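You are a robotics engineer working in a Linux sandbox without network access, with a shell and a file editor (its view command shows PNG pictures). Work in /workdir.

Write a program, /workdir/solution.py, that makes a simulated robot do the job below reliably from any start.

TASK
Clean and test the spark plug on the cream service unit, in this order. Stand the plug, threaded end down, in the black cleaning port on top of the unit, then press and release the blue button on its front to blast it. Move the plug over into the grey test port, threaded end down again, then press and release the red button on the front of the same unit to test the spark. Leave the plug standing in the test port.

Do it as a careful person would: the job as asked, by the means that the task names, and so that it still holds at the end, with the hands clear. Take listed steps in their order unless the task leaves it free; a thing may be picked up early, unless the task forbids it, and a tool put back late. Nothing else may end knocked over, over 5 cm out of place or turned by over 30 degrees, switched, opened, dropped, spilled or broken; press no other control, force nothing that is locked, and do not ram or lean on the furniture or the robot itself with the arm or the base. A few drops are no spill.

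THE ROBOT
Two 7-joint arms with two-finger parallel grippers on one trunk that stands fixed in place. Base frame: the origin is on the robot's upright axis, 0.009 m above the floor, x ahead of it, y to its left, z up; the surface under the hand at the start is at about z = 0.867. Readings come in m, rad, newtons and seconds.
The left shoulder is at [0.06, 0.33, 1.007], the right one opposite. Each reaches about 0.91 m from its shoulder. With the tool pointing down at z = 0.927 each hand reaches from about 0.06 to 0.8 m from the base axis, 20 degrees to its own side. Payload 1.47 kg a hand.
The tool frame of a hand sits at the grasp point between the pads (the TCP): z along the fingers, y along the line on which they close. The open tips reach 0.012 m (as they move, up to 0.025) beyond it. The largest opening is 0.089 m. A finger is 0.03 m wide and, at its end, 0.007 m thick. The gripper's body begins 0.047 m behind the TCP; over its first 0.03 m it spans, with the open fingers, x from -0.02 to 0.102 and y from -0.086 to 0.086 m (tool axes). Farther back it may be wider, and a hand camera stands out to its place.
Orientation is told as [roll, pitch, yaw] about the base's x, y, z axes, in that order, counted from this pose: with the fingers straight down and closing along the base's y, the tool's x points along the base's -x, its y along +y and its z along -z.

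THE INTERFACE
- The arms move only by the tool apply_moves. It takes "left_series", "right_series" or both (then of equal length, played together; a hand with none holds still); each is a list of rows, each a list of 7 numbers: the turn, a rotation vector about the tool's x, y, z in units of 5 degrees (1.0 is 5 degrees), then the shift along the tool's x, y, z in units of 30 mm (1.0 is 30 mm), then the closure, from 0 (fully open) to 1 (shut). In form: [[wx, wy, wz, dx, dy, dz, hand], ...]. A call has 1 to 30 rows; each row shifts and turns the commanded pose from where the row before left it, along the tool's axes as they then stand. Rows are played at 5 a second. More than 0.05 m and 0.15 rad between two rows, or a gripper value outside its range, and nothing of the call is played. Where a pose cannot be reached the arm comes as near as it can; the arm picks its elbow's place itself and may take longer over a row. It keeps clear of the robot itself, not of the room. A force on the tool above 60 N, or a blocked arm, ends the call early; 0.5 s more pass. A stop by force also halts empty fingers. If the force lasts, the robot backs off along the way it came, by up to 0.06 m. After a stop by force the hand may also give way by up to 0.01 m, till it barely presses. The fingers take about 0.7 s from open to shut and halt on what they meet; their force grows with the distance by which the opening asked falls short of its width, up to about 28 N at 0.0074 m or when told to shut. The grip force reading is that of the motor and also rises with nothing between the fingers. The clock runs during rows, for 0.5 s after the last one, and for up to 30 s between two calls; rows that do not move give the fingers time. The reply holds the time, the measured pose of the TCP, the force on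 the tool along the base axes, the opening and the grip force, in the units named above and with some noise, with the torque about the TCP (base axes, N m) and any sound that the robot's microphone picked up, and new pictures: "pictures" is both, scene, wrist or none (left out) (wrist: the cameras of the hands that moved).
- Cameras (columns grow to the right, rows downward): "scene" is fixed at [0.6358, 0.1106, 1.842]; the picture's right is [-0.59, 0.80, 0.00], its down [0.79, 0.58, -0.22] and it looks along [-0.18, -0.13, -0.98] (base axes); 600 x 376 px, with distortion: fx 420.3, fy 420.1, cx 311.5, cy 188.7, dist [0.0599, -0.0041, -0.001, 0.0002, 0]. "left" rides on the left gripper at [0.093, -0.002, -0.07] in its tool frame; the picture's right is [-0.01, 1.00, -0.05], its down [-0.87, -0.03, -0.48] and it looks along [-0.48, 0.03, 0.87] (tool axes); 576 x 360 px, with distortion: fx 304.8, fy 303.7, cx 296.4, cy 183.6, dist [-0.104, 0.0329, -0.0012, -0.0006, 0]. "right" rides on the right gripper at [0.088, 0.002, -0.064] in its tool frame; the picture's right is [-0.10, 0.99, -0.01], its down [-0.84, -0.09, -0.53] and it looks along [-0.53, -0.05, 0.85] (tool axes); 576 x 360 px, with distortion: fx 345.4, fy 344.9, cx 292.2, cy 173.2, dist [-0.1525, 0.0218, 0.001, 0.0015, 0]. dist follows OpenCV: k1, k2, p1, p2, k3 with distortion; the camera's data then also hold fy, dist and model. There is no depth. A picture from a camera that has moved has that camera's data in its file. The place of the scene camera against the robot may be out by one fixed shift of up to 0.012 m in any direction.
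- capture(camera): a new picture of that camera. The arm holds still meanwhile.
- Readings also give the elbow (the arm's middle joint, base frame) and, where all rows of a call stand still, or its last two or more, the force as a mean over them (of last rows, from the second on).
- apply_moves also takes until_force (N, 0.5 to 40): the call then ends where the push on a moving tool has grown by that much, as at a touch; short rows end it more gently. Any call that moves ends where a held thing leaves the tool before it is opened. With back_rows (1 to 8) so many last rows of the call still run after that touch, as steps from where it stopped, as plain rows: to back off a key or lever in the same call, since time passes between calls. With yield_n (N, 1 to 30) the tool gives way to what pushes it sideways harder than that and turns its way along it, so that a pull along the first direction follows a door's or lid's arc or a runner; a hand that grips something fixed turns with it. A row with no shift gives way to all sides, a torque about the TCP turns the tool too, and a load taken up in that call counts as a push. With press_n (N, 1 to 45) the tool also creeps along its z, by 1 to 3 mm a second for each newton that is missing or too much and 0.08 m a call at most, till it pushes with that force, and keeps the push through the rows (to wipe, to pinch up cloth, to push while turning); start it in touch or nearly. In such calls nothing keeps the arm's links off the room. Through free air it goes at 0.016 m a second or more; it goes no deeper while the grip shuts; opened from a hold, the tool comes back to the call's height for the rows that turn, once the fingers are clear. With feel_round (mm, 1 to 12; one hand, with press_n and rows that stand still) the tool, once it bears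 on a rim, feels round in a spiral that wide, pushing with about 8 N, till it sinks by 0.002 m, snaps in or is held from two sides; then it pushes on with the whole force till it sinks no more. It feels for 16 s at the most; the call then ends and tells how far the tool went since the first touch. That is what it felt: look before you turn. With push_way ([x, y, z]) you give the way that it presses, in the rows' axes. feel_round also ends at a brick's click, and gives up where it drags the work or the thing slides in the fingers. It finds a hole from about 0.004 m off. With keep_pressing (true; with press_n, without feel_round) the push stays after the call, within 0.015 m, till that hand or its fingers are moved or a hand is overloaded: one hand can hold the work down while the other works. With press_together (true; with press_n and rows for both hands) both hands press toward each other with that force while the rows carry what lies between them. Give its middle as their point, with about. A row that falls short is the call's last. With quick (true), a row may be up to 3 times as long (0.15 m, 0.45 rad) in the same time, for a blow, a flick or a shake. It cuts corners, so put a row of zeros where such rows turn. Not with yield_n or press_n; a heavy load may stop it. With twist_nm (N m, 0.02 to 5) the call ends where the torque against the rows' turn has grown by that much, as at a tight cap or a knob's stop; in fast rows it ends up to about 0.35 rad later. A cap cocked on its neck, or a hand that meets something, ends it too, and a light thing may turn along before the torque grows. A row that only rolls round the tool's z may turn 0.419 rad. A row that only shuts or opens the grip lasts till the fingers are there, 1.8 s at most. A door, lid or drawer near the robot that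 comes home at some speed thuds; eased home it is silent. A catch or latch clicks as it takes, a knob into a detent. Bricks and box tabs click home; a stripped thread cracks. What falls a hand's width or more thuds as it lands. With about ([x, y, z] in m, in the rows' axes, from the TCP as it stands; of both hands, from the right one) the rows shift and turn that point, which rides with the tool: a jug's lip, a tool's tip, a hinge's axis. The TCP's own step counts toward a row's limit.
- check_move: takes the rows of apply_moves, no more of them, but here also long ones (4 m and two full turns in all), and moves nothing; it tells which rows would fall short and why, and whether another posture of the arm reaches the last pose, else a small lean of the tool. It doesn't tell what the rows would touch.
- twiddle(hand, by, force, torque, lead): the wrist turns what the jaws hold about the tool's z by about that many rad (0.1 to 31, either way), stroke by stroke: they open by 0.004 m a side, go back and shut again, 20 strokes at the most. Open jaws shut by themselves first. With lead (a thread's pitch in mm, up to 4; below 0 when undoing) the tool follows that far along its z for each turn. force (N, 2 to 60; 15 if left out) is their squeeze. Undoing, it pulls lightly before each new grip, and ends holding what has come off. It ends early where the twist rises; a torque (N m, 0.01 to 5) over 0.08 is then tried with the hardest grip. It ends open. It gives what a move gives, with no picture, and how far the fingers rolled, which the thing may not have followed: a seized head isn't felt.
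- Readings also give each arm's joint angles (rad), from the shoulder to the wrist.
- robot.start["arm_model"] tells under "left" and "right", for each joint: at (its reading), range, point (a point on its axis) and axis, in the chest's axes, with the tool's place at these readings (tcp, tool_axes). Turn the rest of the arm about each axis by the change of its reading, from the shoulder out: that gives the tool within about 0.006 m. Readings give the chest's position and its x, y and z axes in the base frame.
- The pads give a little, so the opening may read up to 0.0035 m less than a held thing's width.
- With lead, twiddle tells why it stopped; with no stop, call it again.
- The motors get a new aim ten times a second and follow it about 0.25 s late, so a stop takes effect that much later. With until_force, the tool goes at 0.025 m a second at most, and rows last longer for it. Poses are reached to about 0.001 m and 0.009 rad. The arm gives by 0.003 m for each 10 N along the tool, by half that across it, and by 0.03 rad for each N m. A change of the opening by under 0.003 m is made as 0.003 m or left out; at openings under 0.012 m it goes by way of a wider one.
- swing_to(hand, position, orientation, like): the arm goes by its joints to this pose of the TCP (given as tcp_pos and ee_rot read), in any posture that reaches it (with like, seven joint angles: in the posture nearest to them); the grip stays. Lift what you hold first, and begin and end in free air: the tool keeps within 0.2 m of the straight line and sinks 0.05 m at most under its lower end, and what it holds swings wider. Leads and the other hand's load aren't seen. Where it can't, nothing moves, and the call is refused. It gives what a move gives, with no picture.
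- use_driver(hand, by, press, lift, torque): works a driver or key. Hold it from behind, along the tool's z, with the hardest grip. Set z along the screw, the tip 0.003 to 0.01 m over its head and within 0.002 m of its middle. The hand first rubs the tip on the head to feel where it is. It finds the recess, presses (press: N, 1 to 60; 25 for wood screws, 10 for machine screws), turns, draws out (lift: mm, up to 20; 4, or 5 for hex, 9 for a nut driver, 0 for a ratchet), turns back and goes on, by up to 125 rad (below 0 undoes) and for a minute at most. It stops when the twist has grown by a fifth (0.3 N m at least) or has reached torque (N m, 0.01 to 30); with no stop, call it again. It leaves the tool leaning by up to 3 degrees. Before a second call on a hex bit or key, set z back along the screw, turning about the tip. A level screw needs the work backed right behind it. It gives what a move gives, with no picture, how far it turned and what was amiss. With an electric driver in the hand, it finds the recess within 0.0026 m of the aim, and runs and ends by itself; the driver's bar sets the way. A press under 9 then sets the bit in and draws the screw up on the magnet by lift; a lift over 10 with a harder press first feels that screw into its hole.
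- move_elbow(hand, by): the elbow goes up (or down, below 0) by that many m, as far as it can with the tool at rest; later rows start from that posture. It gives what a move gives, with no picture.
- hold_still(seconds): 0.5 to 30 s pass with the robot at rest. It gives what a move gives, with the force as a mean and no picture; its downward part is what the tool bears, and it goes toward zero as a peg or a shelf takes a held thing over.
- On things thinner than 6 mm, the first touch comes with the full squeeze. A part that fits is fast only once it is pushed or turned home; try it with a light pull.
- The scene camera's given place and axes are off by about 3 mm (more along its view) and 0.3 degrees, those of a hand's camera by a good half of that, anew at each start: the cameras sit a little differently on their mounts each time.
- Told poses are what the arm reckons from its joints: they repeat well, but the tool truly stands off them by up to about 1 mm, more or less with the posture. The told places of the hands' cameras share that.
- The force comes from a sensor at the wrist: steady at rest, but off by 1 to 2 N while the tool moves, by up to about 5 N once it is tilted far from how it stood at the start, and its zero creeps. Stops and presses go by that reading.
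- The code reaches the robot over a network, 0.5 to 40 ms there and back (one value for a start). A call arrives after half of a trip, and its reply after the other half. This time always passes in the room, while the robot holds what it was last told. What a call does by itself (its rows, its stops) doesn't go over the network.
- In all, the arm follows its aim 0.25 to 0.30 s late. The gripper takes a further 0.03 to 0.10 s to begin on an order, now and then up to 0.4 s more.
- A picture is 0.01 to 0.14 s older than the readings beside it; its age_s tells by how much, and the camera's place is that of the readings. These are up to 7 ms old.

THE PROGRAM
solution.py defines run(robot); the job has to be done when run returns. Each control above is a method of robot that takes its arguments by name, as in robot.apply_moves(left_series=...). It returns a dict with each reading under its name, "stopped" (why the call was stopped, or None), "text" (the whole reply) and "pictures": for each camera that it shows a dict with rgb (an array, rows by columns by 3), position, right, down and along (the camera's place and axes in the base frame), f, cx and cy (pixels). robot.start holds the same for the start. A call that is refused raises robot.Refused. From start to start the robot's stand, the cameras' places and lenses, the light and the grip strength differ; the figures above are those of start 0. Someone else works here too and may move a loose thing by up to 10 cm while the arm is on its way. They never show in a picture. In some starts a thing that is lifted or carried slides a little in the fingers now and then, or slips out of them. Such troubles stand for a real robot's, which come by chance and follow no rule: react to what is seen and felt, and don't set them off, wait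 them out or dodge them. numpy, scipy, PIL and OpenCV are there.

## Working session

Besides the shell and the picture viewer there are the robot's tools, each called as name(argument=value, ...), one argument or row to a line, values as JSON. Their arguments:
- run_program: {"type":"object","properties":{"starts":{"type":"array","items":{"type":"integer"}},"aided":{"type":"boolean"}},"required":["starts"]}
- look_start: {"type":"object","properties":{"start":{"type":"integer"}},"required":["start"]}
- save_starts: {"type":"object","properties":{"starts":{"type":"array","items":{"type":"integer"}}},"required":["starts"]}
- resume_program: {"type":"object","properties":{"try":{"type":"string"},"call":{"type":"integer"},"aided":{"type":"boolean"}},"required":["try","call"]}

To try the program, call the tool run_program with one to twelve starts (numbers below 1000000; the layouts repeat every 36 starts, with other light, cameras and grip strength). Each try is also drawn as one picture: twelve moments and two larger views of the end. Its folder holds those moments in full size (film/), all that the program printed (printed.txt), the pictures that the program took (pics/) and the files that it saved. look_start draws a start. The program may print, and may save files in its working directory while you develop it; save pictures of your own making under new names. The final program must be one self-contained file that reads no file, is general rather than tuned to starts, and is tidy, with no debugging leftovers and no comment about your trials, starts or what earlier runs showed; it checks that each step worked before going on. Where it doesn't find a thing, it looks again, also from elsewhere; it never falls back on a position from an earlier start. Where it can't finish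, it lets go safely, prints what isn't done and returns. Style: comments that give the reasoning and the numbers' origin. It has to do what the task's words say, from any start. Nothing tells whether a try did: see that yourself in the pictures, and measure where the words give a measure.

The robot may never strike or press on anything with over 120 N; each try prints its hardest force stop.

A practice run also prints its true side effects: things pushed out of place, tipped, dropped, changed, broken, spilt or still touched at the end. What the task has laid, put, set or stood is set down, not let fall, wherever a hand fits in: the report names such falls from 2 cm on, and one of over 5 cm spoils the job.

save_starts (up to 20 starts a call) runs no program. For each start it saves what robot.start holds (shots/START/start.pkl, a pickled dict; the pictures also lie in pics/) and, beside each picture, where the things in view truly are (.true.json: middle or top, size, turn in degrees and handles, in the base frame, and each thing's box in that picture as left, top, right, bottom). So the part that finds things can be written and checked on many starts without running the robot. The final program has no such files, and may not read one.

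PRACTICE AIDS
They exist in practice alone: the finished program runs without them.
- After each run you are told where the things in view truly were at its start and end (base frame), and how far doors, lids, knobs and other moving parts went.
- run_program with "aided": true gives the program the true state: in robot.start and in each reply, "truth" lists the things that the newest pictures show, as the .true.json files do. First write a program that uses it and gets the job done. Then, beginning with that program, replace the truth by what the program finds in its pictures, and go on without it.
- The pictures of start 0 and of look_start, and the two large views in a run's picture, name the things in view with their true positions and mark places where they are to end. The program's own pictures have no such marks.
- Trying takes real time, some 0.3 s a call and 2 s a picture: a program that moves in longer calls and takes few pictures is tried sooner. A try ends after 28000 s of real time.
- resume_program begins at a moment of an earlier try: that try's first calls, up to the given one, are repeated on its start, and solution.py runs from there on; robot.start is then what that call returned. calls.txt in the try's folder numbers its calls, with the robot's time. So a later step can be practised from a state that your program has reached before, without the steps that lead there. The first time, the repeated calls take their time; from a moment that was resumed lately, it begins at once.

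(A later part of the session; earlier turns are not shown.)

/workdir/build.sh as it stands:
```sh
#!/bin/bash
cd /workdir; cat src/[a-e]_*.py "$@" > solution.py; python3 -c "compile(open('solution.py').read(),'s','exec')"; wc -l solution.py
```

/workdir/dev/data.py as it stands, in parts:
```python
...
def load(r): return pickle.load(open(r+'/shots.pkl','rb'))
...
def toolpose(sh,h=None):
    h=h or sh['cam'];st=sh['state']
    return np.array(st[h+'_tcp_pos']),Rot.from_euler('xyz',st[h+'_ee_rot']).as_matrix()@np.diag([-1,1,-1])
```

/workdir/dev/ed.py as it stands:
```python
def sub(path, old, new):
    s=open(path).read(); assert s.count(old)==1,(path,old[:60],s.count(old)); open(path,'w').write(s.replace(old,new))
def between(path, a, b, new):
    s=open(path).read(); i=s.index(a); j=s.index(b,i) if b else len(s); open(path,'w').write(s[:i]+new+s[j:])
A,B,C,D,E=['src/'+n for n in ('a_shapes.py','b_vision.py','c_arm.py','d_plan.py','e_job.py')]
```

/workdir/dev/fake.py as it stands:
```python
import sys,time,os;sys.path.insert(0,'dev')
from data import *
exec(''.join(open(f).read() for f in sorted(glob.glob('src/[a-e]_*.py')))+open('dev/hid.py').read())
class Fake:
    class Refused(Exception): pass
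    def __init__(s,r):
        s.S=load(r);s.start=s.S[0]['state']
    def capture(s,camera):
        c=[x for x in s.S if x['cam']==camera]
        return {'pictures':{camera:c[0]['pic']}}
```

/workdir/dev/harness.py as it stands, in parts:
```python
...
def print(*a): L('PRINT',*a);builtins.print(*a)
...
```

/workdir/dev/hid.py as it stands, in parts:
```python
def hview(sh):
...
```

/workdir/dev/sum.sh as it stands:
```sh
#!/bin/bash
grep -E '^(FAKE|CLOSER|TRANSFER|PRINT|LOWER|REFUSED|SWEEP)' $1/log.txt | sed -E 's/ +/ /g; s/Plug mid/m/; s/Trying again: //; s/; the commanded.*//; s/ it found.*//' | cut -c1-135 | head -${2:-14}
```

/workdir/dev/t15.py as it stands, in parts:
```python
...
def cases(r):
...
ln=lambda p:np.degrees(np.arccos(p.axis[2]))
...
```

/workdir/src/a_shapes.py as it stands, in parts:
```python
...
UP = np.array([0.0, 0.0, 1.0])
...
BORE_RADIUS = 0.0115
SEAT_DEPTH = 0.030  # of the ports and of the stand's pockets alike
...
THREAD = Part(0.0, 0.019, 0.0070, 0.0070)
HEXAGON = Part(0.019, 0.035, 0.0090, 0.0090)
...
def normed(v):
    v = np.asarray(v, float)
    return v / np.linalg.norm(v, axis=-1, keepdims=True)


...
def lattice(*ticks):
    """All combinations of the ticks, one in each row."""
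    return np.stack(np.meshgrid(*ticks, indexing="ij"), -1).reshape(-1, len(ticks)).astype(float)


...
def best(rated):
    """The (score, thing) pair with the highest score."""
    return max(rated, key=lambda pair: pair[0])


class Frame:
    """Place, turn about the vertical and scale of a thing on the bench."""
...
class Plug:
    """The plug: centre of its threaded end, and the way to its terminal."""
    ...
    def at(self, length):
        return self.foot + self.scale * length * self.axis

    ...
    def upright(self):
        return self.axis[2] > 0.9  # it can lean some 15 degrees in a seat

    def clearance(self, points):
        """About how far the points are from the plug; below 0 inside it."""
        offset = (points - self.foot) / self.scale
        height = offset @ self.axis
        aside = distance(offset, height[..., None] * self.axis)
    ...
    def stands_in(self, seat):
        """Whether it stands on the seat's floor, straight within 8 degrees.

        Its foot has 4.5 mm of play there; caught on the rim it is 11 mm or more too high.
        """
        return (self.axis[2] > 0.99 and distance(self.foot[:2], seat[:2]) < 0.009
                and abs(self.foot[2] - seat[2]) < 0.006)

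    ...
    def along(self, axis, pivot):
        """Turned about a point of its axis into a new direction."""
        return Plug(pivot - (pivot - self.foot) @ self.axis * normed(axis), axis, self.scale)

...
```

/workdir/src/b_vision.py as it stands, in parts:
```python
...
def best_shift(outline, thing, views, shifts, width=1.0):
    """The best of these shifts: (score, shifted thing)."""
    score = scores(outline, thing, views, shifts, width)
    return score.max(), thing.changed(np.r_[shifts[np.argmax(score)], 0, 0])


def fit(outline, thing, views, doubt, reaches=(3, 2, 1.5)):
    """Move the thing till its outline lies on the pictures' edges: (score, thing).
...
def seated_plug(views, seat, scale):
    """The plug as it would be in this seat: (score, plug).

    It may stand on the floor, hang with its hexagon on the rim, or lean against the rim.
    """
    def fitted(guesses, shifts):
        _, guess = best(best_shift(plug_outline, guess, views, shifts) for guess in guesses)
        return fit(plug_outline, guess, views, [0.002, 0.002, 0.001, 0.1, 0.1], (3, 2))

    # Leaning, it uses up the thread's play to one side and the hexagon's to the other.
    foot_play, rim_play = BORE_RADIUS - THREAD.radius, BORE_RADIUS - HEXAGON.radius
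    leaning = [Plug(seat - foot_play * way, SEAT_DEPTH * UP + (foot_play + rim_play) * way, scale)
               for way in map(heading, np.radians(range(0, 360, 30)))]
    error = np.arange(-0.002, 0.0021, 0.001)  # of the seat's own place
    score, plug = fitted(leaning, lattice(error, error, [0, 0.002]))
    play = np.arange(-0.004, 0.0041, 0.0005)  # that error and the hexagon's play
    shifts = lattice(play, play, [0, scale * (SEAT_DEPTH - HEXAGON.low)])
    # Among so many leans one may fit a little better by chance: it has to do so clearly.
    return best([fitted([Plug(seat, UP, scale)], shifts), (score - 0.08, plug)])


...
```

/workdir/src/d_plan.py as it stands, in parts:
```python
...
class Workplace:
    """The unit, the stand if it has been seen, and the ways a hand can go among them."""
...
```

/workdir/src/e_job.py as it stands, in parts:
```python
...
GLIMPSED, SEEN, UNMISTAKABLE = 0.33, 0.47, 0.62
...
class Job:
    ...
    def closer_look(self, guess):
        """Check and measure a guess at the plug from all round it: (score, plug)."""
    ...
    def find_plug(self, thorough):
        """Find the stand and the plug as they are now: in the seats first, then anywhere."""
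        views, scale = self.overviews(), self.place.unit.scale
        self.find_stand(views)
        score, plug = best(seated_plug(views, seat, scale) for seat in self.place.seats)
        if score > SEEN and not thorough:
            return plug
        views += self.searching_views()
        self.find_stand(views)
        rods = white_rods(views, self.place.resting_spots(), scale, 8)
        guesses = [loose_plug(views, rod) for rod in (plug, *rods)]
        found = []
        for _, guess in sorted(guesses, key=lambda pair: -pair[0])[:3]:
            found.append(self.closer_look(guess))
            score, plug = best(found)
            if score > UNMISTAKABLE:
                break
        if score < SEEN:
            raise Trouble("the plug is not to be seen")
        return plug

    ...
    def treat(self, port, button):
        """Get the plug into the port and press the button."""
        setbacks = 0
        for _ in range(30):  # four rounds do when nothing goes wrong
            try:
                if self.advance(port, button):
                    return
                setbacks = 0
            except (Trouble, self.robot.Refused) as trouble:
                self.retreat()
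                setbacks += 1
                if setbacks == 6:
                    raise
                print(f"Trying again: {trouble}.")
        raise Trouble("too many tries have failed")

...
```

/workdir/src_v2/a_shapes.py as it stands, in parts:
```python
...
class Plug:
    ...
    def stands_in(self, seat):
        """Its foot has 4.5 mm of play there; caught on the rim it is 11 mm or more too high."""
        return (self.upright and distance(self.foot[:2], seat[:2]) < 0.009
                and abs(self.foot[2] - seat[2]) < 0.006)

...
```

```bash
cd /workdir; for s in 77130 3 12 27; do echo "== $s"; grep -E '^(FAKE|CLOSER|TRANSFER|PRINT|LOWER|SETTING|SEATED|REFITTED)|feel_round' runs/026_start$s/log.txt | sed -E 's/ +/ /g; s/Plug mid \[[^]]*\]//; s/Trying again: //; s/; the commanded.*//; s/ x \[[^]]*\]//; s/ q \[[^]]*\]//; s/.*first touch: (\[[^]]*\]).*/ feel \1/; s/_PLUG//' | cut -c1-120 | head -75; done
```

```text
== 77130
SEATED 0.644  axis [ 1.3 -1.6 100. ] err [-0.3 -0.4 -0.9] tilt 0 0.6s
TRANSFER left Pose [533.2 42.3 908.5] z [ 80.3 -48.8 -34.2] 0.055 None 0.5s
REFITTED 0.637  axis [ 0.7 -0.4 100. ] err [-0.2 -0.6 -2.3] tilt 0 0.2s
REFITTED 0.622  axis [ 1.6 -0.7 100. ] err [ 0.5 -1.3 -3.6] tilt 0 0.4s
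SETTING cleaning Pose [ 700. 147. 1002.8] z [ 90.9 -26. -32.7] 0.0s
FAKE turn -0.24
SETTING cleaning Pose [ 711.3 143.7 1003.2] z [ 80.8 -23.1 -54.2] 0.0s
LOWER -0.000 0.0s
SEATED 0.709  axis [ 4. -1.3 99.9] err [-1.2 0.2 -0.6] tilt 0 0.8s
SEATED 0.719  axis [ 3.1 -1.5 99.9] err [-1.1 0.2 -0.6] tilt 0 0.7s
SEATED 0.719  axis [ 2.2 -0.5 100. ] err [-1.3 0.2 -0.3] tilt 0 0.6s
TRANSFER left Pose [ 697.6 147.2 1003. ] z [ 90.3 -25.9 -34.2] 0.055 None 0.7s
REFITTED 0.864  axis [ 1.1 -0.5 100. ] err [-0.5 -0.5 -1.2] tilt 0 0.2s
REFITTED 0.807  axis [ 0.2 -0.2 100. ] err [-0.5 -0.5 -1.1] tilt 0 0.3s
SETTING test Pose [ 710.9 28.7 1002.4] z [ 85.3 -39.5 -34.2] 0.0s
FAKE turn 0.24
SETTING test Pose [700.7 33.4 999.2] z [ 90.2 -41.8 -10.8] 0.0s
LOWER 0.008 0.0s
 feel [0.0019, -0.0004, -0.001]
SEATED 0.595  axis [ -0.3 0.6 100. ] err [ 0.1 0.1 -1.6] tilt 0 0.8s
SEATED 0.613  axis [ -1. 0. 100.] err [-0.5 0.8 -0.7] tilt 0 0.7s
PRINT The plug is cleaned and tested, and stands in the test port.
== 3
SEATED 0.718  axis [ 0.6 -1.5 100. ] err [-0.7 0.1 -1.4] tilt 0 0.7s
TRANSFER left Pose [579.5 34.6 914.9] z [ 81.7 -46.4 -34.2] 0.055 None 0.7s
REFITTED 0.672  axis [ 0.4 -0.3 100. ] err [ 0.8 -0.5 -1.9] tilt 0 0.2s
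REFITTED 0.667  axis [ 0.1 0.2 100. ] err [-0.4 -0.1 -0.8] tilt 0 0.4s
SETTING cleaning Pose [ 764.3 120.4 1009.8] z [ 90.1 -26.8 -34.2] 0.0s
FAKE turn -0.24
SETTING cleaning Pose [ 775.5 117.1 1010.2] z [ 79.7 -23.7 -55.5] 0.0s
LOWER 0.014 0.0s
 feel [-0.0033, 0.0012, -0.0113]
SEATED 0.595  axis [24.8 -6.4 96.7] err [-0.8 -0.5 -2.1] tilt 14 0.6s
TRANSFER left Pose [ 773.8 117.9 1010.2] z [ 90. -26.9 -34.2] 0.055 None 0.7s
REFITTED 0.811  axis [24.8 -6.2 96.7] err [ 1.3 -0.9 -3.4] tilt 14 0.2s
REFITTED 0.827  axis [25.7 -6.5 96.4] err [ 0.8 -0.9 -3.4] tilt 14 0.5s
SETTING cleaning Pose [ 765.8 120. 1008.3] z [ 95.5 -28.4 -8.3] 0.0s
SETTING cleaning Pose [ 765.8 120. 1008.3] z [ 95.5 -28.4 -8.3] 0.0s
LOWER -0.000 0.0s
SEATED 0.660  axis [ 0.9 -0.2 100. ] err [ 0.1 0.2 -1.9] tilt 0 0.6s
SEATED 0.674  axis [ 3.2 -0.7 99.9] err [ 0.2 0.2 -2.2] tilt 0 0.6s
SEATED 0.677  axis [ 1.3 -0.8 100. ] err [-0.1 0. -2.2] tilt 0 0.8s
TRANSFER left Pose [ 762.6 121.1 1010. ] z [ 90.1 -26.8 -34.2] 0.055 None 0.7s
REFITTED 0.867  axis [ 1.1 -0.3 100. ] err [ 0.9 -0.2 -2.5] tilt 0 0.2s
REFITTED 0.893  axis [ 0.7 -0.1 100. ] err [ 0.5 -0.1 -1.9] tilt 0 0.3s
SETTING test Pose [ 770. -1. 1010.5] z [ 85.3 -39.8 -33.9] 0.0s
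FAKE turn 0.24
SETTING test Pose [ 759.6 3.8 1007.1] z [ 90.1 -42. -10.6] 0.0s
LOWER 0.006 0.0s
 feel [0.0055, -0.0012, -0.0014]
SEATED 0.595  axis [ 0.8 -0.7 100. ] err [ 0.4 0.1 -2.2] tilt 0 0.7s
SEATED 0.583  axis [ 4.4 -1.9 99.9] err [-0. 0.3 -2.1] tilt 0 0.7s
PRINT The plug is cleaned and tested, and stands in the test port.
== 12
SEATED 0.641  axis [ 0.5 1.3 100. ] err [-0.8 0. 4. ] tilt 0 0.6s
TRANSFER right Pose [584.3 -44.4 913.4] z [ 82.6 44.9 -34.2] 0.055 None 0.5s
REFITTED 0.521  axis [ 0.7 0.6 100. ] err [-2.6 -0.3 2.6] tilt 0 0.2s
REFITTED 0.582  axis [ -0. -0.5 100. ] err [-1.8 0.1 1.4] tilt 0 0.4s
SETTING cleaning Pose [ 782.1 5.9 1005.8] z [ 85.1 39.6 -34.4] 0.0s
FAKE turn -0.24
SETTING cleaning Pose [ 792.8 10.8 1006.3] z [ 75.3 35. -55.7] 0.0s
LOWER 0.008 0.0s
 feel [-0.0078, -0.001, -0.0015]
SEATED 0.610  axis [ 1.3 1.3 100. ] err [-2.2 -0.6 1.4] tilt 0 0.8s
SEATED 0.573  axis [ 8. 4.3 99.6] err [-2.5 -0.7 1.9] tilt 0 0.8s
SEATED 0.621  axis [ -0.5 1. 100. ] err [-1.9 -1. 1.2] tilt 0 0.9s
TRANSFER right Pose [ 778.6 5.9 1005.5] z [ 85.2 39.7 -34.2] 0.055 None 0.6s
REFITTED 0.771  axis [ 0.2 -0.3 100. ] err [-1.4 -0.1 1.2] tilt 0 0.2s
REFITTED 0.788  axis [ 0. -0.2 100. ] err [-1.4 0. 1.2] tilt 0 0.3s
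SETTING test Pose [ 767.3 -112.6 1006.2] z [ 89.8 27.6 -34.1] 0.0s
FAKE turn 0.24
PRINT there is nowhere to put the plug.
SETTING bench Pose [518.2 -0.4 872.7] z [ -1.3 -10.7 -99.4] 0.1s
LOWER -0.000 0.0s
CLOSER_LOOK 0.707  axis [ 7. 99.7 -0.5] err [-0.3 -0.1 1. ] tilt 90 3.3s
TRANSFER right Pose [519.4 7.1 874.7] z [ -3.1 -44.2 -89.6] 0.032 0.014 1.4s
REFITTED 0.619  axis [ 7.4 99.7 1.9] err [-0.9 -0.6 -0.9] tilt 90 0.3s
REFITTED 0.632  axis [ 7.2 99.7 1.1] err [-0.8 -0.8 -0.9] tilt 90 0.3s
SETTING test Pose [ 755.3 -116.3 1006.3] z [ 86. 26.4 -43.7] 0.0s
SETTING test Pose [ 755.3 -116.3 1006.3] z [ 86. 26.4 -43.7] 0.0s
LOWER -0.002 0.0s
SEATED 0.578  axis [10.2 0.8 99.5] err [-2.3 0.9 1.5] tilt 0 0.5s
SEATED 0.556  axis [ 8.6 1.1 99.6] err [-1. 1. 0.8] tilt 0 0.5s
PRINT The plug is cleaned and tested, and stands in the test port.
== 27
SEATED 0.692  axis [ 2.6 -0.8 100. ] err [-0.6 1. 1.9] tilt 0 0.7s
TRANSFER left Pose [ 713.9 -60.4 1027.9] z [ 82.9 -49.6 -25.9] 0.055 None 1.3s
SEATED 0.727  axis [ 0.8 -0.9 100. ] err [-0.2 0.9 1.6] tilt 0 0.6s
TRANSFER left Pose [ 713.7 -60.5 1027.7] z [ 82.9 -49.5 -25.9] 0.055 None 0.6s
REFITTED 0.696  axis [ -0.4 -0.1 100. ] err [-0.2 0.5 -0.1] tilt 0 0.2s
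REFITTED 0.652  axis [ 0.4 -0.4 100. ] err [ 0.6 0.3 -1.1] tilt 0 0.3s
SETTING cleaning Pose [ 894.4 56.2 1134.6] z [ 91.9 -30.1 -25.6] 0.0s
FAKE turn -0.24
PRINT there is nowhere to put the plug.
SETTING stand Pose [ 724.1 -66.4 1028.2] z [ 75.4 -45. -47.8] 0.0s
SETTING stand Pose [ 724.1 -66.4 1028.2] z [ 75.4 -45. -47.8] 0.0s
LOWER -0.002 0.0s
SEATED 0.675  axis [ 22. -10.2 97. ] err [-0.4 0.2 1.4] tilt 15 0.7s
TRANSFER left Pose [ 726.9 -66. 1028.1] z [ 80.7 -48.2 -34.2] 0.055 None 0.5s
REFITTED 0.698  axis [ 23.3 -11.4 96.6] err [-0.3 -0.1 0.1] tilt 15 0.1s
REFITTED 0.729  axis [ 23.2 -11.2 96.6] err [-0.3 -0.1 0.3] tilt 15 0.3s
SETTING cleaning Pose [ 895.6 55.8 1135.5] z [ 94.6 -31. -9.2] 0.0s
SETTING cleaning Pose [ 895.6 55.8 1135.5] z [ 94.6 -31. -9.2] 0.0s
LOWER -0.002 0.0s
SEATED 0.709  axis [ 4.1 -0.8 99.9] err [-1.7 -0.8 0.6] tilt 0 0.7s
SEATED 0.724  axis [ 4.3 -0.1 99.9] err [-1.6 -0.7 0.8] tilt 0 0.6s
SEATED 0.723  axis [ 3.8 -0.7 99.9] err [-1.8 -0.8 0.7] tilt 0 0.7s
TRANSFER left Pose [ 893.4 56.3 1133.7] z [ 91.8 -30.2 -25.9] 0.055 None 0.2s
REFITTED 0.834  axis [ 1.3 -0.6 100. ] err [-1. -0.3 0.1] tilt 0 0.2s
REFITTED 0.827  axis [ 0.6 -0. 100. ] err [-0.8 -0.3 -0. ] tilt 0 0.3s
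SETTING stand Pose [ 714.4 -60.5 1027.7] z [ 83.1 -49.6 -25. ] 0.0s
SETTING stand Pose [ 714.4 -60.5 1027.7] z [ 83.1 -49.6 -25. ] 0.0s
LOWER -0.003 0.0s
SEATED 0.732  axis [ 0.8 -1.2 100. ] err [-0.3 0.1 1.4] tilt 0 0.7s
TRANSFER right Pose [ 713.1 -67.1 1027.5] z [ 89.5 36.2 -25.9] 0.055 None 1.3s
SEATED 0.689  axis [ 1.9 -1. 100. ] err [-1.1 -0.2 4. ] tilt 0 0.6s
TRANSFER right Pose [ 712.6 -67.3 1030. ] z [ 89.5 36.2 -25.9] 0.055 None 0.7s
REFITTED 0.703  axis [ 0. 0.3 100. ] err [-1.4 -0.7 0.8] tilt 0 0.2s
REFITTED 0.676  axis [ 0.7 0.2 100. ] err [-0.1 -0.2 -0.5] tilt 0 0.3s
SETTING test Pose [ 903.7 -84.2 1133.1] z [ 92.7 27. -26.1] 0.0s
FAKE turn 0.24
PRINT there is nowhere to put the plug.
SETTING bench Pose [604.4 -26.4 988.4] z [ 0.2 -2.4 -100. ] 0.1s
LOWER -0.007 0.0s
CLOSER_LOOK 0.691  axis [-10.7 99.4 2.3] err [0.1 0.5 0.5] tilt 90 3.0s
TRANSFER right Pose [598.4 -19.6 990.7] z [ 19.5 -26.9 -94.3] 0.032 0.015 1.4s
REFITTED 0.691  axis [-9.6 99.4 5. ] err [ 0.3 -2. -0.9] tilt 90 0.2s
REFITTED 0.673  axis [-9.7 99.4 4.3] err [ 0. -1.3 -0.2] tilt 90 0.7s
PRINT a move ended early: stopped in row 3 (right hand): the held thing left the tool
CLOSER_LOOK 0.703  axis [-8.1 99.7 1.6] err [-0.2 0.6 0.9] tilt 90 2.9s
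TRANSFER right Pose [599.6 -21.2 991. ] z [ 18.8 -27.9 -94.2] 0.032 0.015 1.5s
REFITTED 0.676  axis [-7.7 99.7 2.1] err [-0.7 0.5 -0. ] tilt 90 0.2s
REFITTED 0.672  axis [-7.5 99.7 1.3] err [-0.3 -0.8 -0.7] tilt 90 0.4s
PRINT the fingers missed the plug.
CLOSER_LOOK 0.731  axis [-6.3 99.8 1.7] err [-0.2 -0. 0.6] tilt 90 2.6s
TRANSFER right Pose [607.3 -19.1 983.8] z [ -0.1 1.7 -100. ] 0.032 0.015 1.5s
REFITTED 0.622  axis [-6. 99.7 4.9] err [-0.8 -1.2 -0.8] tilt 90 0.2s
REFITTED 0.610  axis [-5.7 99.7 5.5] err [-0.6 -1.1 -0.1] tilt 90 0.4s
SETTING test Pose [ 898.9 -85.6 1139.2] z [96. 28. -0.1] 0.0s
SETTING test Pose [ 898.9 -85.6 1139.2] z [96. 28. -0.1] 0.0s
LOWER -0.001 0.0s
SEATED 0.598  axis [ 4.7 0.6 99.9] err [-1.9 0.9 1. ] tilt 0 0.6s
SEATED 0.591  axis [ 5.7 -0. 99.8] err [-2.1 0.8 1.1] tilt 0 0.7s
PRINT The plug is cleaned and tested, and stands in the test port.
```

```bash
cd /workdir; cat > dev/t16.py <<'E'
__name__='x';exec(open('dev/t15.py').read())
def two(views,seat,scale):
    fp,rp=BORE_RADIUS-THREAD.radius,BORE_RADIUS-HEXAGON.radius
    G=[Plug(seat-fp*w,SEAT_DEPTH*UP+(fp+rp)*w,scale) for w in map(heading,np.radians(range(0,360,30)))]
    e=np.arange(-.002,.0021,.001);pl=np.arange(-.004,.0041,.0005)
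    g1=best(best_shift(plug_outline,g,views,lattice(e,e,[0,.002])) for g in G)[1]
    g0=best_shift(plug_outline,Plug(seat,UP,scale),views,lattice(pl,pl,[0,scale*.011]))[1]
    o=[]
    for dz,dl in ((.001,.1),(.001,.03),(.002,.03),(.002,.02)):
        for g in (g0,g1):
            s,p=fit(plug_outline,g,views,[.002,.002,dz,dl,dl],(3,2));o+=[s,ln(p),(p.foot[2]-seat[2])*1000]
    return o
for r in sys.argv[1:]:
    for sh,seat,unit,s0 in cases(r):
        V=[hview(x) for x in sh]
        tilt=[x['tilt'] for s in sh for x in (s['truth'] or []) if x['name']=='used spark plug']
        t=np.arange(-.004,.0041,.001);_,u2=best_shift(unit_outline,unit,V,lattice(t,t,t));_,u2=fit(unit_outline,u2,V,[.003,.003,.003,0,0]);seat=seat+u2.origin-unit.origin
        print(r[5:],tilt[0] if tilt else (14 if s0<.45 else 0),*['%.3f'%x for x in two(V,seat,unit.scale)],flush=True)
E
(python3 dev/t16.py runs/026_* runs/025_* runs/022_* runs/021_* runs/018_* > /tmp/a.txt &  python3 dev/t16.py runs/019_* runs/020_* > /tmp/b.txt; wait); python3 - <<'E'
import numpy as np
R=[l.split() for f in 'ab' for l in open(f'/tmp/{f}.txt')];t=np.array([float(r[1]) for r in R]);X=np.array([r[2:] for r in R],float).reshape(len(R),4,2,3)
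np.set_printoptions(precision=2,suppress=True,linewidth=200)
u=t<5
for k in range(4):
    x=X[:,k];print(k,u.sum(),'score',np.percentile(x[u,0,0],[0,1,5,50]),'lean',np.percentile(x[u,0,1],[50,99,100]),'dz',np.percentile(x[u,0,2],[0,1,50,99,100]),'diff',np.sort(x[u,1,0]-x[u,0,0])[-5:]);print(x[~u].reshape(-1,6))
E
```

```text
0 363 score [0.48 0.52 0.54 0.65] lean [1.2  4.96 5.53] dz [-3.8  -3.08 -0.71  1.37  1.92] diff [0.02 0.03 0.04 0.04 0.05]
[[ 0.49  1.02 11.51  0.72 14.66 -0.61]
 [ 0.59  4.81  0.08  0.67 14.56  2.06]
 [ 0.41  2.42 -0.84  0.56 12.03 -0.79]]
1 363 score [0.51 0.53 0.55 0.65] lean [0.76 2.56 2.98] dz [-3.63 -3.11 -0.71  1.33  1.85] diff [0.02 0.02 0.02 0.03 0.05]
[[ 0.5   0.77 11.44  0.72 14.04 -0.58]
 [ 0.6   2.57  0.15  0.67 13.69  1.92]
 [ 0.41  1.74 -0.8   0.56 12.08 -0.66]]
2 363 score [0.5  0.53 0.55 0.65] lean [0.87 2.63 2.79] dz [-5.75 -4.61 -1.07  2.39  3.22] diff [0.02 0.03 0.03 0.03 0.05]
[[ 0.5   0.73 11.35  0.74 14.29 -1.37]
 [ 0.6   2.88  0.13  0.67 13.71  1.86]
 [ 0.41  2.16 -1.34  0.57 11.99 -1.25]]
3 363 score [0.51 0.53 0.56 0.66] lean [0.61 1.74 1.99] dz [-5.57 -4.59 -1.05  2.43  3.05] diff [0.02 0.02 0.02 0.03 0.06]
[[ 0.5   0.77 11.15  0.74 14.06 -1.3 ]
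 [ 0.61  1.98 -0.09  0.68 13.12  1.88]
 [ 0.41  1.47 -1.13  0.56 12.26 -0.93]]
```

```bash
cd /workdir; python3 - <<'E'
exec(open('dev/ed.py').read())
sub(A,'''        """Whether it stands on the seat's floor, straight within 8 degrees.

        Its foot has 4.5 mm of play there; caught on the rim it is 11 mm or more too high.
        """
        return (self.axis[2] > 0.99 and distance''','''        """Its foot has 4.5 mm of play there; caught on the rim it is 11 mm or more too high."""
        return (self.straight and distance''')
sub(A,'''        return self.axis[2] > 0.9  # it can lean some 15 degrees in a seat
''','''        return self.axis[2] > 0.9  # it can lean some 15 degrees in a seat

    @property
    def straight(self):
        return self.axis[2] > 0.99  # within half of that lean
''')
sub(B,"return fit(plug_outline, guess, views, [0.002, 0.002, 0.001, 0.1, 0.1], (3, 2))","return fit(plug_outline, guess, views, [0.002, 0.002, 0.001, 0.03, 0.03], (3, 2))")
sub(B,"(score - 0.08, plug)","(score - 0.03, plug)")
sub(E,'''        if score > SEEN and not thorough:
''','''        if score > SEEN and not plug.straight:  # a lean shows for sure only from its side
            score, plug = self.closer_look(plug)
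        if score > SEEN and not thorough:
''')
E
cat > dev/xsusp.py <<'E'

# practice only: always suspect a lean, so that the closer look has to clear it
_sp=seated_plug
def seated_plug(views,seat,scale):
    s,p=_sp(views,seat,scale)
    return (s,p.along(UP+0.24*normed((seat-views[0].position)*[1,1,0]),p.at(HEXAGON.low))) if p.straight else (s,p)
E
./build.sh dev/harness.py dev/xsusp.py
```

```text
1517 solution.py
```

run_program(
  starts=[19,27,32],
  aided=true,
)

```text
start 19: the program ran to its end; ended at 416 s after 252 calls; force stops 0; side effects: none; picture: runs/027_start19/film.png
truly, at the start (base frame, m): used spark plug middle [0.744, 0.207, 0.996], turned -89.0 degrees; plug cleaning port top [0.932, 0.278, 1.06], turned -93.0 degrees; plug blast button middle [0.82, 0.284, 0.987], slid to -0.0 (shut 0.0, open 0.005); plug test port top [0.924, 0.143, 1.06], turned -93.0 degrees; spark test button middle [0.813, 0.149, 0.983], slid to -0.0 (shut 0.0, open 0.005)
truly, at the end (base frame, m): used spark plug middle [0.925, 0.144, 1.102], turned -91.0 degrees; plug cleaning port top [0.932, 0.278, 1.06], turned -93.0 degrees; plug blast button middle [0.82, 0.284, 0.987], slid to -0.0 (shut 0.0, open 0.005); plug test port top [0.924, 0.143, 1.06], turned -93.0 degrees; spark test button middle [0.813, 0.149, 0.983], slid to -0.0 (shut 0.0, open 0.005); spark plug stand middle [0.741, 0.228, 0.965], turned -80.0 degrees; tail light bulb middle [0.768, 0.038, 0.97], turned -148.0 degrees; black charging clamp middle [0.791, -0.03, 0.979], turned -81.0 degrees; fuse middle [0.712, -0.023, 0.948], turned -34.0 degrees; open parts bin middle [1.152, 0.085, 1.272], turned -93.0 degrees; black charging lead middle [0.933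, -0.061, 0.951]; open parts bin middle [1.161, 0.243, 1.272], turned -93.0 degrees; soldering iron lead middle [0.93, 0.436, 0.952]; motorbike battery middle [0.772, -0.176, 1.01], turned -93.0 degrees
truly, parts that move: plug blast button slides from 0 (shut) to 5 (open) mm: -0 at the start, -0 to 5.2 on the way, -0 at the end; spark test button slides from 0 (shut) to 5 (open) mm: -0 at the start, -0 to 5.2 on the way, -0 at the end; soldering station switch turns from 0 (shut) to 50 (open) degrees: -0 at the start, -0 to -0 on the way, -0 at the end; socket drawer slides from 0 (shut) to 432 (open) mm: 0 at the start, 0 to 0 on the way, 0 at the end; soldering heat dial turns from 0 (shut) to 120 (open) degrees: 0 at the start, 0 to 0 on the way, 0 at the end; charger voltage dial turns from 0 (shut) to 60 (open) degrees: 0 at the start, 0 to 0 on the way, 0 at the end; battery charger switch turns from 0 (shut) to 50 (open) degrees: -0 at the start, -0 to -0 on the way, -0 at the end
The plug is cleaned and tested, and stands in the test port.

start 27: the program ran to its end; ended at 480 s after 313 calls; force stops 0; side effects: none; picture: runs/027_start27/film.png
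truly, at the start (base frame, m): used spark plug middle [0.72, -0.065, 1.006], turned 54.0 degrees; plug cleaning port top [0.902, 0.054, 1.07], turned -85.0 degrees; plug blast button middle [0.79, 0.044, 0.997], slid to -0.0 (shut 0.0, open 0.005); plug test port top [0.914, -0.082, 1.07], turned -85.0 degrees; spark test button middle [0.802, -0.092, 0.993], slid to -0.0 (shut 0.0, open 0.005); socket middle [0.499, 0.309, 0.971], turned -85.0 degrees; M8 nut middle [0.534, 0.397, 0.958], turned -85.0 degrees
truly, at the end (base frame, m): used spark plug middle [0.915, -0.081, 1.113], turned 50.0 degrees; plug cleaning port top [0.902, 0.054, 1.07], turned -85.0 degrees; plug blast button middle [0.79, 0.044, 0.997], slid to -0.0 (shut 0.0, open 0.005); plug test port top [0.914, -0.082, 1.07], turned -85.0 degrees; spark test button middle [0.802, -0.092, 0.993], slid to -0.0 (shut 0.0, open 0.005); tail light bulb middle [0.743, -0.173, 0.979], turned -93.0 degrees; spark plug stand middle [0.713, -0.045, 0.975], turned -69.0 degrees; socket middle [0.499, 0.309, 0.971], turned -85.0 degrees; fuse middle [0.713, -0.288, 0.957], turned -35.0 degrees; M8 nut middle [0.534, 0.397, 0.958], turned -85.0 degrees; black charging lead middle [0.925, -0.235, 0.966]; black charging clamp middle [0.889, -0.311, 0.974], turned 143.0 degrees; spanner middle [0.431, 0.599, 0.958], turned -65.0 degrees; motorbike battery middle [0.807, -0.425, 1.02], turned -85.0 degrees; M8 nut middle [1.103, 0.023, 1.268], turned -77.0 degrees; M8 nut middle [1.099, 0.062, 1.268], turned -102.0 degrees
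truly, parts that move: plug blast button slides from 0 (shut) to 5 (open) mm: -0 at the start, -0 to 5.3 on the way, -0 at the end; spark test button slides from 0 (shut) to 5 (open) mm: -0 at the start, -0 to 5.3 on the way, -0 at the end; socket drawer slides from 0 (shut) to 438 (open) mm: 0 at the start, 0 to 0 on the way, 0 at the end; soldering station switch turns from 0 (shut) to 50 (open) degrees: -0 at the start, -0 to -0 on the way, -0 at the end; soldering heat dial turns from 0 (shut) to 120 (open) degrees: 0 at the start, 0 to 0 on the way, 0 at the end
The plug is cleaned and tested, and stands in the test port.

start 32: the program ran to its end; ended at 330 s after 213 calls; force stops 0; side effects: none; picture: runs/027_start32/film.png
truly, at the start (base frame, m): used spark plug middle [0.538, -0.615, 1.017], turned 24.0 degrees; plug cleaning port top [0.745, -0.693, 1.082], turned -136.0 degrees; plug blast button middle [0.666, -0.611, 1.008], slid to -0.0 (shut 0.0, open 0.005); plug test port top [0.646, -0.788, 1.082], turned -136.0 degrees; spark test button middle [0.567, -0.707, 1.003], slid to -0.0 (shut 0.0, open 0.005)
truly, at the end (base frame, m): used spark plug middle [0.647, -0.788, 1.124], turned 18.0 degrees; plug cleaning port top [0.745, -0.693, 1.082], turned -136.0 degrees; plug blast button middle [0.666, -0.611, 1.008], slid to -0.0 (shut 0.0, open 0.005); plug test port top [0.646, -0.788, 1.082], turned -136.0 degrees; spark test button middle [0.567, -0.707, 1.003], slid to -0.0 (shut 0.0, open 0.005); tail light bulb middle [0.379, -0.666, 0.99], turned -158.0 degrees; spark plug stand middle [0.548, -0.596, 0.985], turned -119.0 degrees; black charging clamp middle [0.419, -0.84, 1.0], turned -168.0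 degrees; fuse middle [0.365, -0.783, 0.968], turned -169.0 degrees; motorbike battery middle [0.312, -0.921, 1.031], turned -136.0 degrees; open parts bin middle [0.776, -0.989, 1.3], turned -136.0 degrees; M8 nut middle [0.852, -0.906, 1.28], turned -135.0 degrees; M8 washer middle [0.792, -0.994, 1.277], turned -133.0 degrees; M8 washer middle [0.818, -0.97, 1.277], turned -118.0 degrees; M8 nut middle [0.877, -0.892, 1.28], turned -155.0 degrees; M6 x 20 bolt middle [0.69, -1.067, 1.283], turned -145.0 degrees
truly, parts that move: plug blast button slides from 0 (shut) to 5 (open) mm: -0 at the start, -0 to 5.3 on the way, -0 at the end; spark test button slides from 0 (shut) to 5 (open) mm: -0 at the start, -0 to 5.3 on the way, -0 at the end; socket drawer slides from 0 (shut) to 440 (open) mm: 0 at the start, 0 to 0 on the way, 0 at the end; soldering station switch turns from 0 (shut) to 50 (open) degrees: -0 at the start, -0 to -0 on the way, -0 at the end; soldering heat dial turns from 0 (shut) to 120 (open) degrees: 0 at the start, 0 to 0 on the way, 0 at the end; charger voltage dial turns from 0 (shut) to 60 (open) degrees: 0 at the start, 0 to 0 on the way, 0 at the end
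The plug is cleaned and tested, and stands in the test port.
```

```bash
cd /workdir; for s in 19 27 32; do echo "== $s"; grep -E '^(FAKE|CLOSER|TRANSFER|PRINT|LOWER|SETTING)|feel_round' runs/027_start$s/log.txt | sed -E 's/ +/ /g; s/Plug mid \[[^]]*\]//; s/Trying again: //; s/; the commanded.*//; s/ x \[[^]]*\]//; s/ q \[[^]]*\]//; s/.*first touch: (\[[^]]*\]).*/ feel \1/; s/_PLUG//' | cut -c1-120 | uniq | head -40; done
```

```text
== 19
CLOSER_LOOK 0.612  axis [ 9.4 0.9 99.6] err [ 1.3 0.5 -4.8] tilt 0 2.9s
TRANSFER left Pose [ 740.4 209.2 1012.8] z [ 92.5 -16.7 -34.2] 0.055 None 0.6s
SETTING cleaning Pose [ 925.6 279.7 1123.6] z [ 93.9 -5.5 -34. ] 0.0s
LOWER -0.001 0.0s
CLOSER_LOOK 0.740  axis [ 2.9 -2. 99.9] err [-0.4 1.4 -2.7] tilt 0 3.6s
CLOSER_LOOK 0.713  axis [ 3.5 -3.2 99.9] err [-0.5 1.6 -3. ] tilt 0 3.5s
CLOSER_LOOK 0.813  axis [ 1.6 -0.9 100. ] err [-0.2 1.4 -0.1] tilt 0 3.3s
TRANSFER left Pose [ 924.2 280.5 1123.6] z [ 93.8 -5.3 -34.2] 0.055 None 0.3s
SETTING test Pose [ 917.3 146.2 1123.1] z [ 91.7 -19.7 -34.7] 0.0s
LOWER 0.000 0.0s
CLOSER_LOOK 0.772  axis [13.9 -3.4 99. ] err [-1.4 1.4 -5.7] tilt 0 3.1s
TRANSFER left Pose [ 920.3 145.9 1117.7] z [ 91.9 -19.6 -34.2] 0.055 None 0.2s
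SETTING test Pose [ 918.3 145.9 1123.3] z [ 95.3 -20.4 -22.6] 0.0s
LOWER 0.028 0.0s
SETTING test Pose [ 918.3 145.9 1123.3] z [ 95.3 -20.4 -22.6] 0.0s
LOWER -0.001 0.0s
CLOSER_LOOK 0.807  axis [ 1. -0.7 100. ] err [ 1. 0.5 -1.5] tilt 0 3.3s
CLOSER_LOOK 0.756  axis [-7.6 1.1 99.7] err [ 1.3 1. -4.9] tilt 0 2.8s
PRINT The plug is cleaned and tested, and stands in the test port.
== 27
CLOSER_LOOK 0.603  axis [ 2.8 1.6 99.9] err [-0.3 0. 1. ] tilt 0 2.6s
TRANSFER left Pose [ 714.3 -60.6 1027. ] z [ 82.8 -49.7 -25.9] 0.055 None 1.2s
CLOSER_LOOK 0.794  axis [ -0. -0.1 100. ] err [ 0.4 0.5 -0.7] tilt 0 2.9s
TRANSFER left Pose [ 714. -60.7 1025.3] z [ 82.9 -49.5 -25.9] 0.055 None 0.5s
SETTING cleaning Pose [ 894.8 56.7 1133.8] z [ 91.9 -30.1 -25.7] 0.0s
LOWER -0.001 0.0s
CLOSER_LOOK 0.849  axis [ 0.3 -0.1 100. ] err [-0.3 0.4 -0.1] tilt 0 2.8s
CLOSER_LOOK 0.855  axis [ 0.3 -0.2 100. ] err [-0.4 0.5 0.2] tilt 0 3.0s
CLOSER_LOOK 0.848  axis [ 1.7 -0.3 100. ] err [-0.9 0.6 -0.4] tilt 0 3.3s
TRANSFER left Pose [ 894.6 56.9 1132.7] z [ 91.8 -30.1 -25.9] 0.055 None 0.2s
SETTING stand Pose [ 713.8 -60.2 1027.3] z [ 82.9 -49.5 -26.1] 0.0s
LOWER -0.001 0.0s
CLOSER_LOOK 0.786  axis [ 0. -0.3 100. ] err [-0. -0. -0.4] tilt 0 3.2s
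TRANSFER right Pose [ 707.5 -69.5 1025.6] z [ 89.6 36.1 -25.9] 0.055 None 1.1s
CLOSER_LOOK 0.656  axis [ 2.7 1.7 99.9] err [-0.9 -0.5 1.1] tilt 0 3.0s
TRANSFER right Pose [ 714. -66.7 1027.1] z [ 89.6 36. -25.9] 0.055 None 0.6s
SETTING test Pose [ 905.8 -83.9 1134.9] z [ 93.8 27.3 -21.3] 0.0s
LOWER -0.001 0.0s
CLOSER_LOOK 0.781  axis [ 1.4 -0.1 100. ] err [-0.8 -0.3 1.1] tilt 0 2.2s
CLOSER_LOOK 0.791  axis [ 1.7 -0.1 100. ] err [ 0.8 0. -1. ] tilt 0 2.4s
PRINT The plug is cleaned and tested, and stands in the test port.
== 32
CLOSER_LOOK 0.595  axis [ 2.4 -0.5 100. ] err [ 0.2 0.5 -1.5] tilt 0 3.6s
TRANSFER right Pose [ 532.1 -610.5 1037.2] z [ 80.7 -48.1 -34.2] 0.055 None 0.5s
SETTING cleaning Pose [ 738.7 -689.9 1147.2] z [ 83.2 -44.1 -33.7] 0.0s
LOWER -0.001 0.0s
CLOSER_LOOK 0.775  axis [ 1.6 -1.1 100. ] err [-0.4 -0.1 1.1] tilt 0 3.5s
CLOSER_LOOK 0.784  axis [ 1. -1.2 100. ] err [ 0.2 -0.1 1.2] tilt 0 3.5s
CLOSER_LOOK 0.779  axis [ 1.5 -1. 100. ] err [-0.4 0.1 1.5] tilt 0 3.2s
TRANSFER right Pose [ 738. -690.4 1147.1] z [ 83. -44.1 -34.2] 0.055 None 0.5s
SETTING test Pose [ 640.5 -783.8 1148. ] z [ 74.5 -58.3 -32.4] 0.0s
LOWER -0.002 0.0s
CLOSER_LOOK 0.768  axis [ 0.7 -0.3 100. ] err [ 0.1 -0.2 0.9] tilt 0 3.0s
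CLOSER_LOOK 0.725  axis [ 0.6 -0.2 100. ] err [ 0.2 -0. 1.5] tilt 0 3.5s
PRINT The plug is cleaned and tested, and stands in the test port.
```

```bash
cd /workdir; cat > dev/t17.py <<'E'
__name__='x';exec(open('dev/t15.py').read())
for r in sys.argv[1:]:
    S=load(r);unit=stand=None;pics=[]
    for l in open(r+'/log.txt'):
        n=[float(x) for x in re.findall(r'-?\d+\.\d*',l)]
        if l.startswith(' pic'): pics.append((int(l.split()[1]),l.split()[-1]))
        if l.startswith('FIT') and 'Frame' in l:
            f=Frame(np.array(n[1:4])/1000,np.radians(n[4]),n[5])
            if pics[-1][1]=='take_over': unit=f
            else: stand=f
        if l.startswith('FIT') and 'Pose' in l:
            p,R=toolpose(S[pics[-1][0]]);cerr=(np.array(n[1:4])/1000-p)@R
        if l.startswith('CLOSER'):
            idx=[]
            for i,t in pics[::-1]:
                if 'closer' not in t: break
                idx.append(i)
            k=len(idx);idx+=[i for i,t in pics if t=='find_plug'][-2:]
            V=[]
            for i in idx:
                v=hview(S[i]);v.position-=toolpose(S[i])[1]@cerr;V.append(v)
            W=Workplace(unit,stand);t=time.time();G=sorted((seated_plug(V,s,unit.scale) for s in W.seats),key=lambda p:-p[0])
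            print(r[5:],k,'%.2f lean %.1f'%(G[0][0],ln(G[0][1])),any(G[0][1].stands_in(s) for s in W.seats),'next %.2f'%G[1][0],'%.0fs'%(time.time()-t),flush=True)
E
(python3 dev/t17.py runs/027_start19 runs/025_* runs/027_start32 > /tmp/a.txt &  python3 dev/t17.py runs/027_start27  > /tmp/b.txt; wait); cat /tmp/a.txt /tmp/b.txt
```

```text
027_start19 4 0.71 lean 0.3 True next 0.19 11s
027_start19 4 0.71 lean 0.3 True next 0.27 12s
027_start19 4 0.70 lean 0.7 True next 0.29 12s
027_start19 4 0.69 lean 0.6 True next 0.28 12s
027_start19 4 0.70 lean 0.4 True next 0.27 12s
027_start19 4 0.71 lean 0.4 True next 0.27 12s
027_start19 4 0.72 lean 0.6 True next 0.29 11s
025_start77130 4 0.66 lean 13.5 False next 0.26 11s
025_start77130 4 0.67 lean 13.5 False next 0.25 12s
027_start32 4 0.60 lean 0.7 True next 0.20 12s
027_start32 4 0.67 lean 1.1 True next 0.30 11s
027_start32 4 0.65 lean 1.1 True next 0.30 11s
027_start32 4 0.65 lean 1.1 True next 0.30 11s
027_start32 4 0.61 lean 0.5 True next 0.32 11s
027_start32 4 0.60 lean 0.8 True next 0.31 10s
027_start27 4 0.60 lean 0.5 True next 0.22 11s
027_start27 4 0.73 lean 0.3 True next 0.17 11s
027_start27 4 0.76 lean 0.5 True next 0.17 12s
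027_start27 4 0.75 lean 0.5 True next 0.18 11s
027_start27 4 0.75 lean 0.4 True next 0.18 13s
027_start27 4 0.73 lean 0.3 True next 0.16 11s
027_start27 4 0.61 lean 0.3 True next 0.19 11s
027_start27 3 0.67 lean 1.2 True next 0.31 9s
027_start27 3 0.67 lean 1.4 True next 0.33 8s
```

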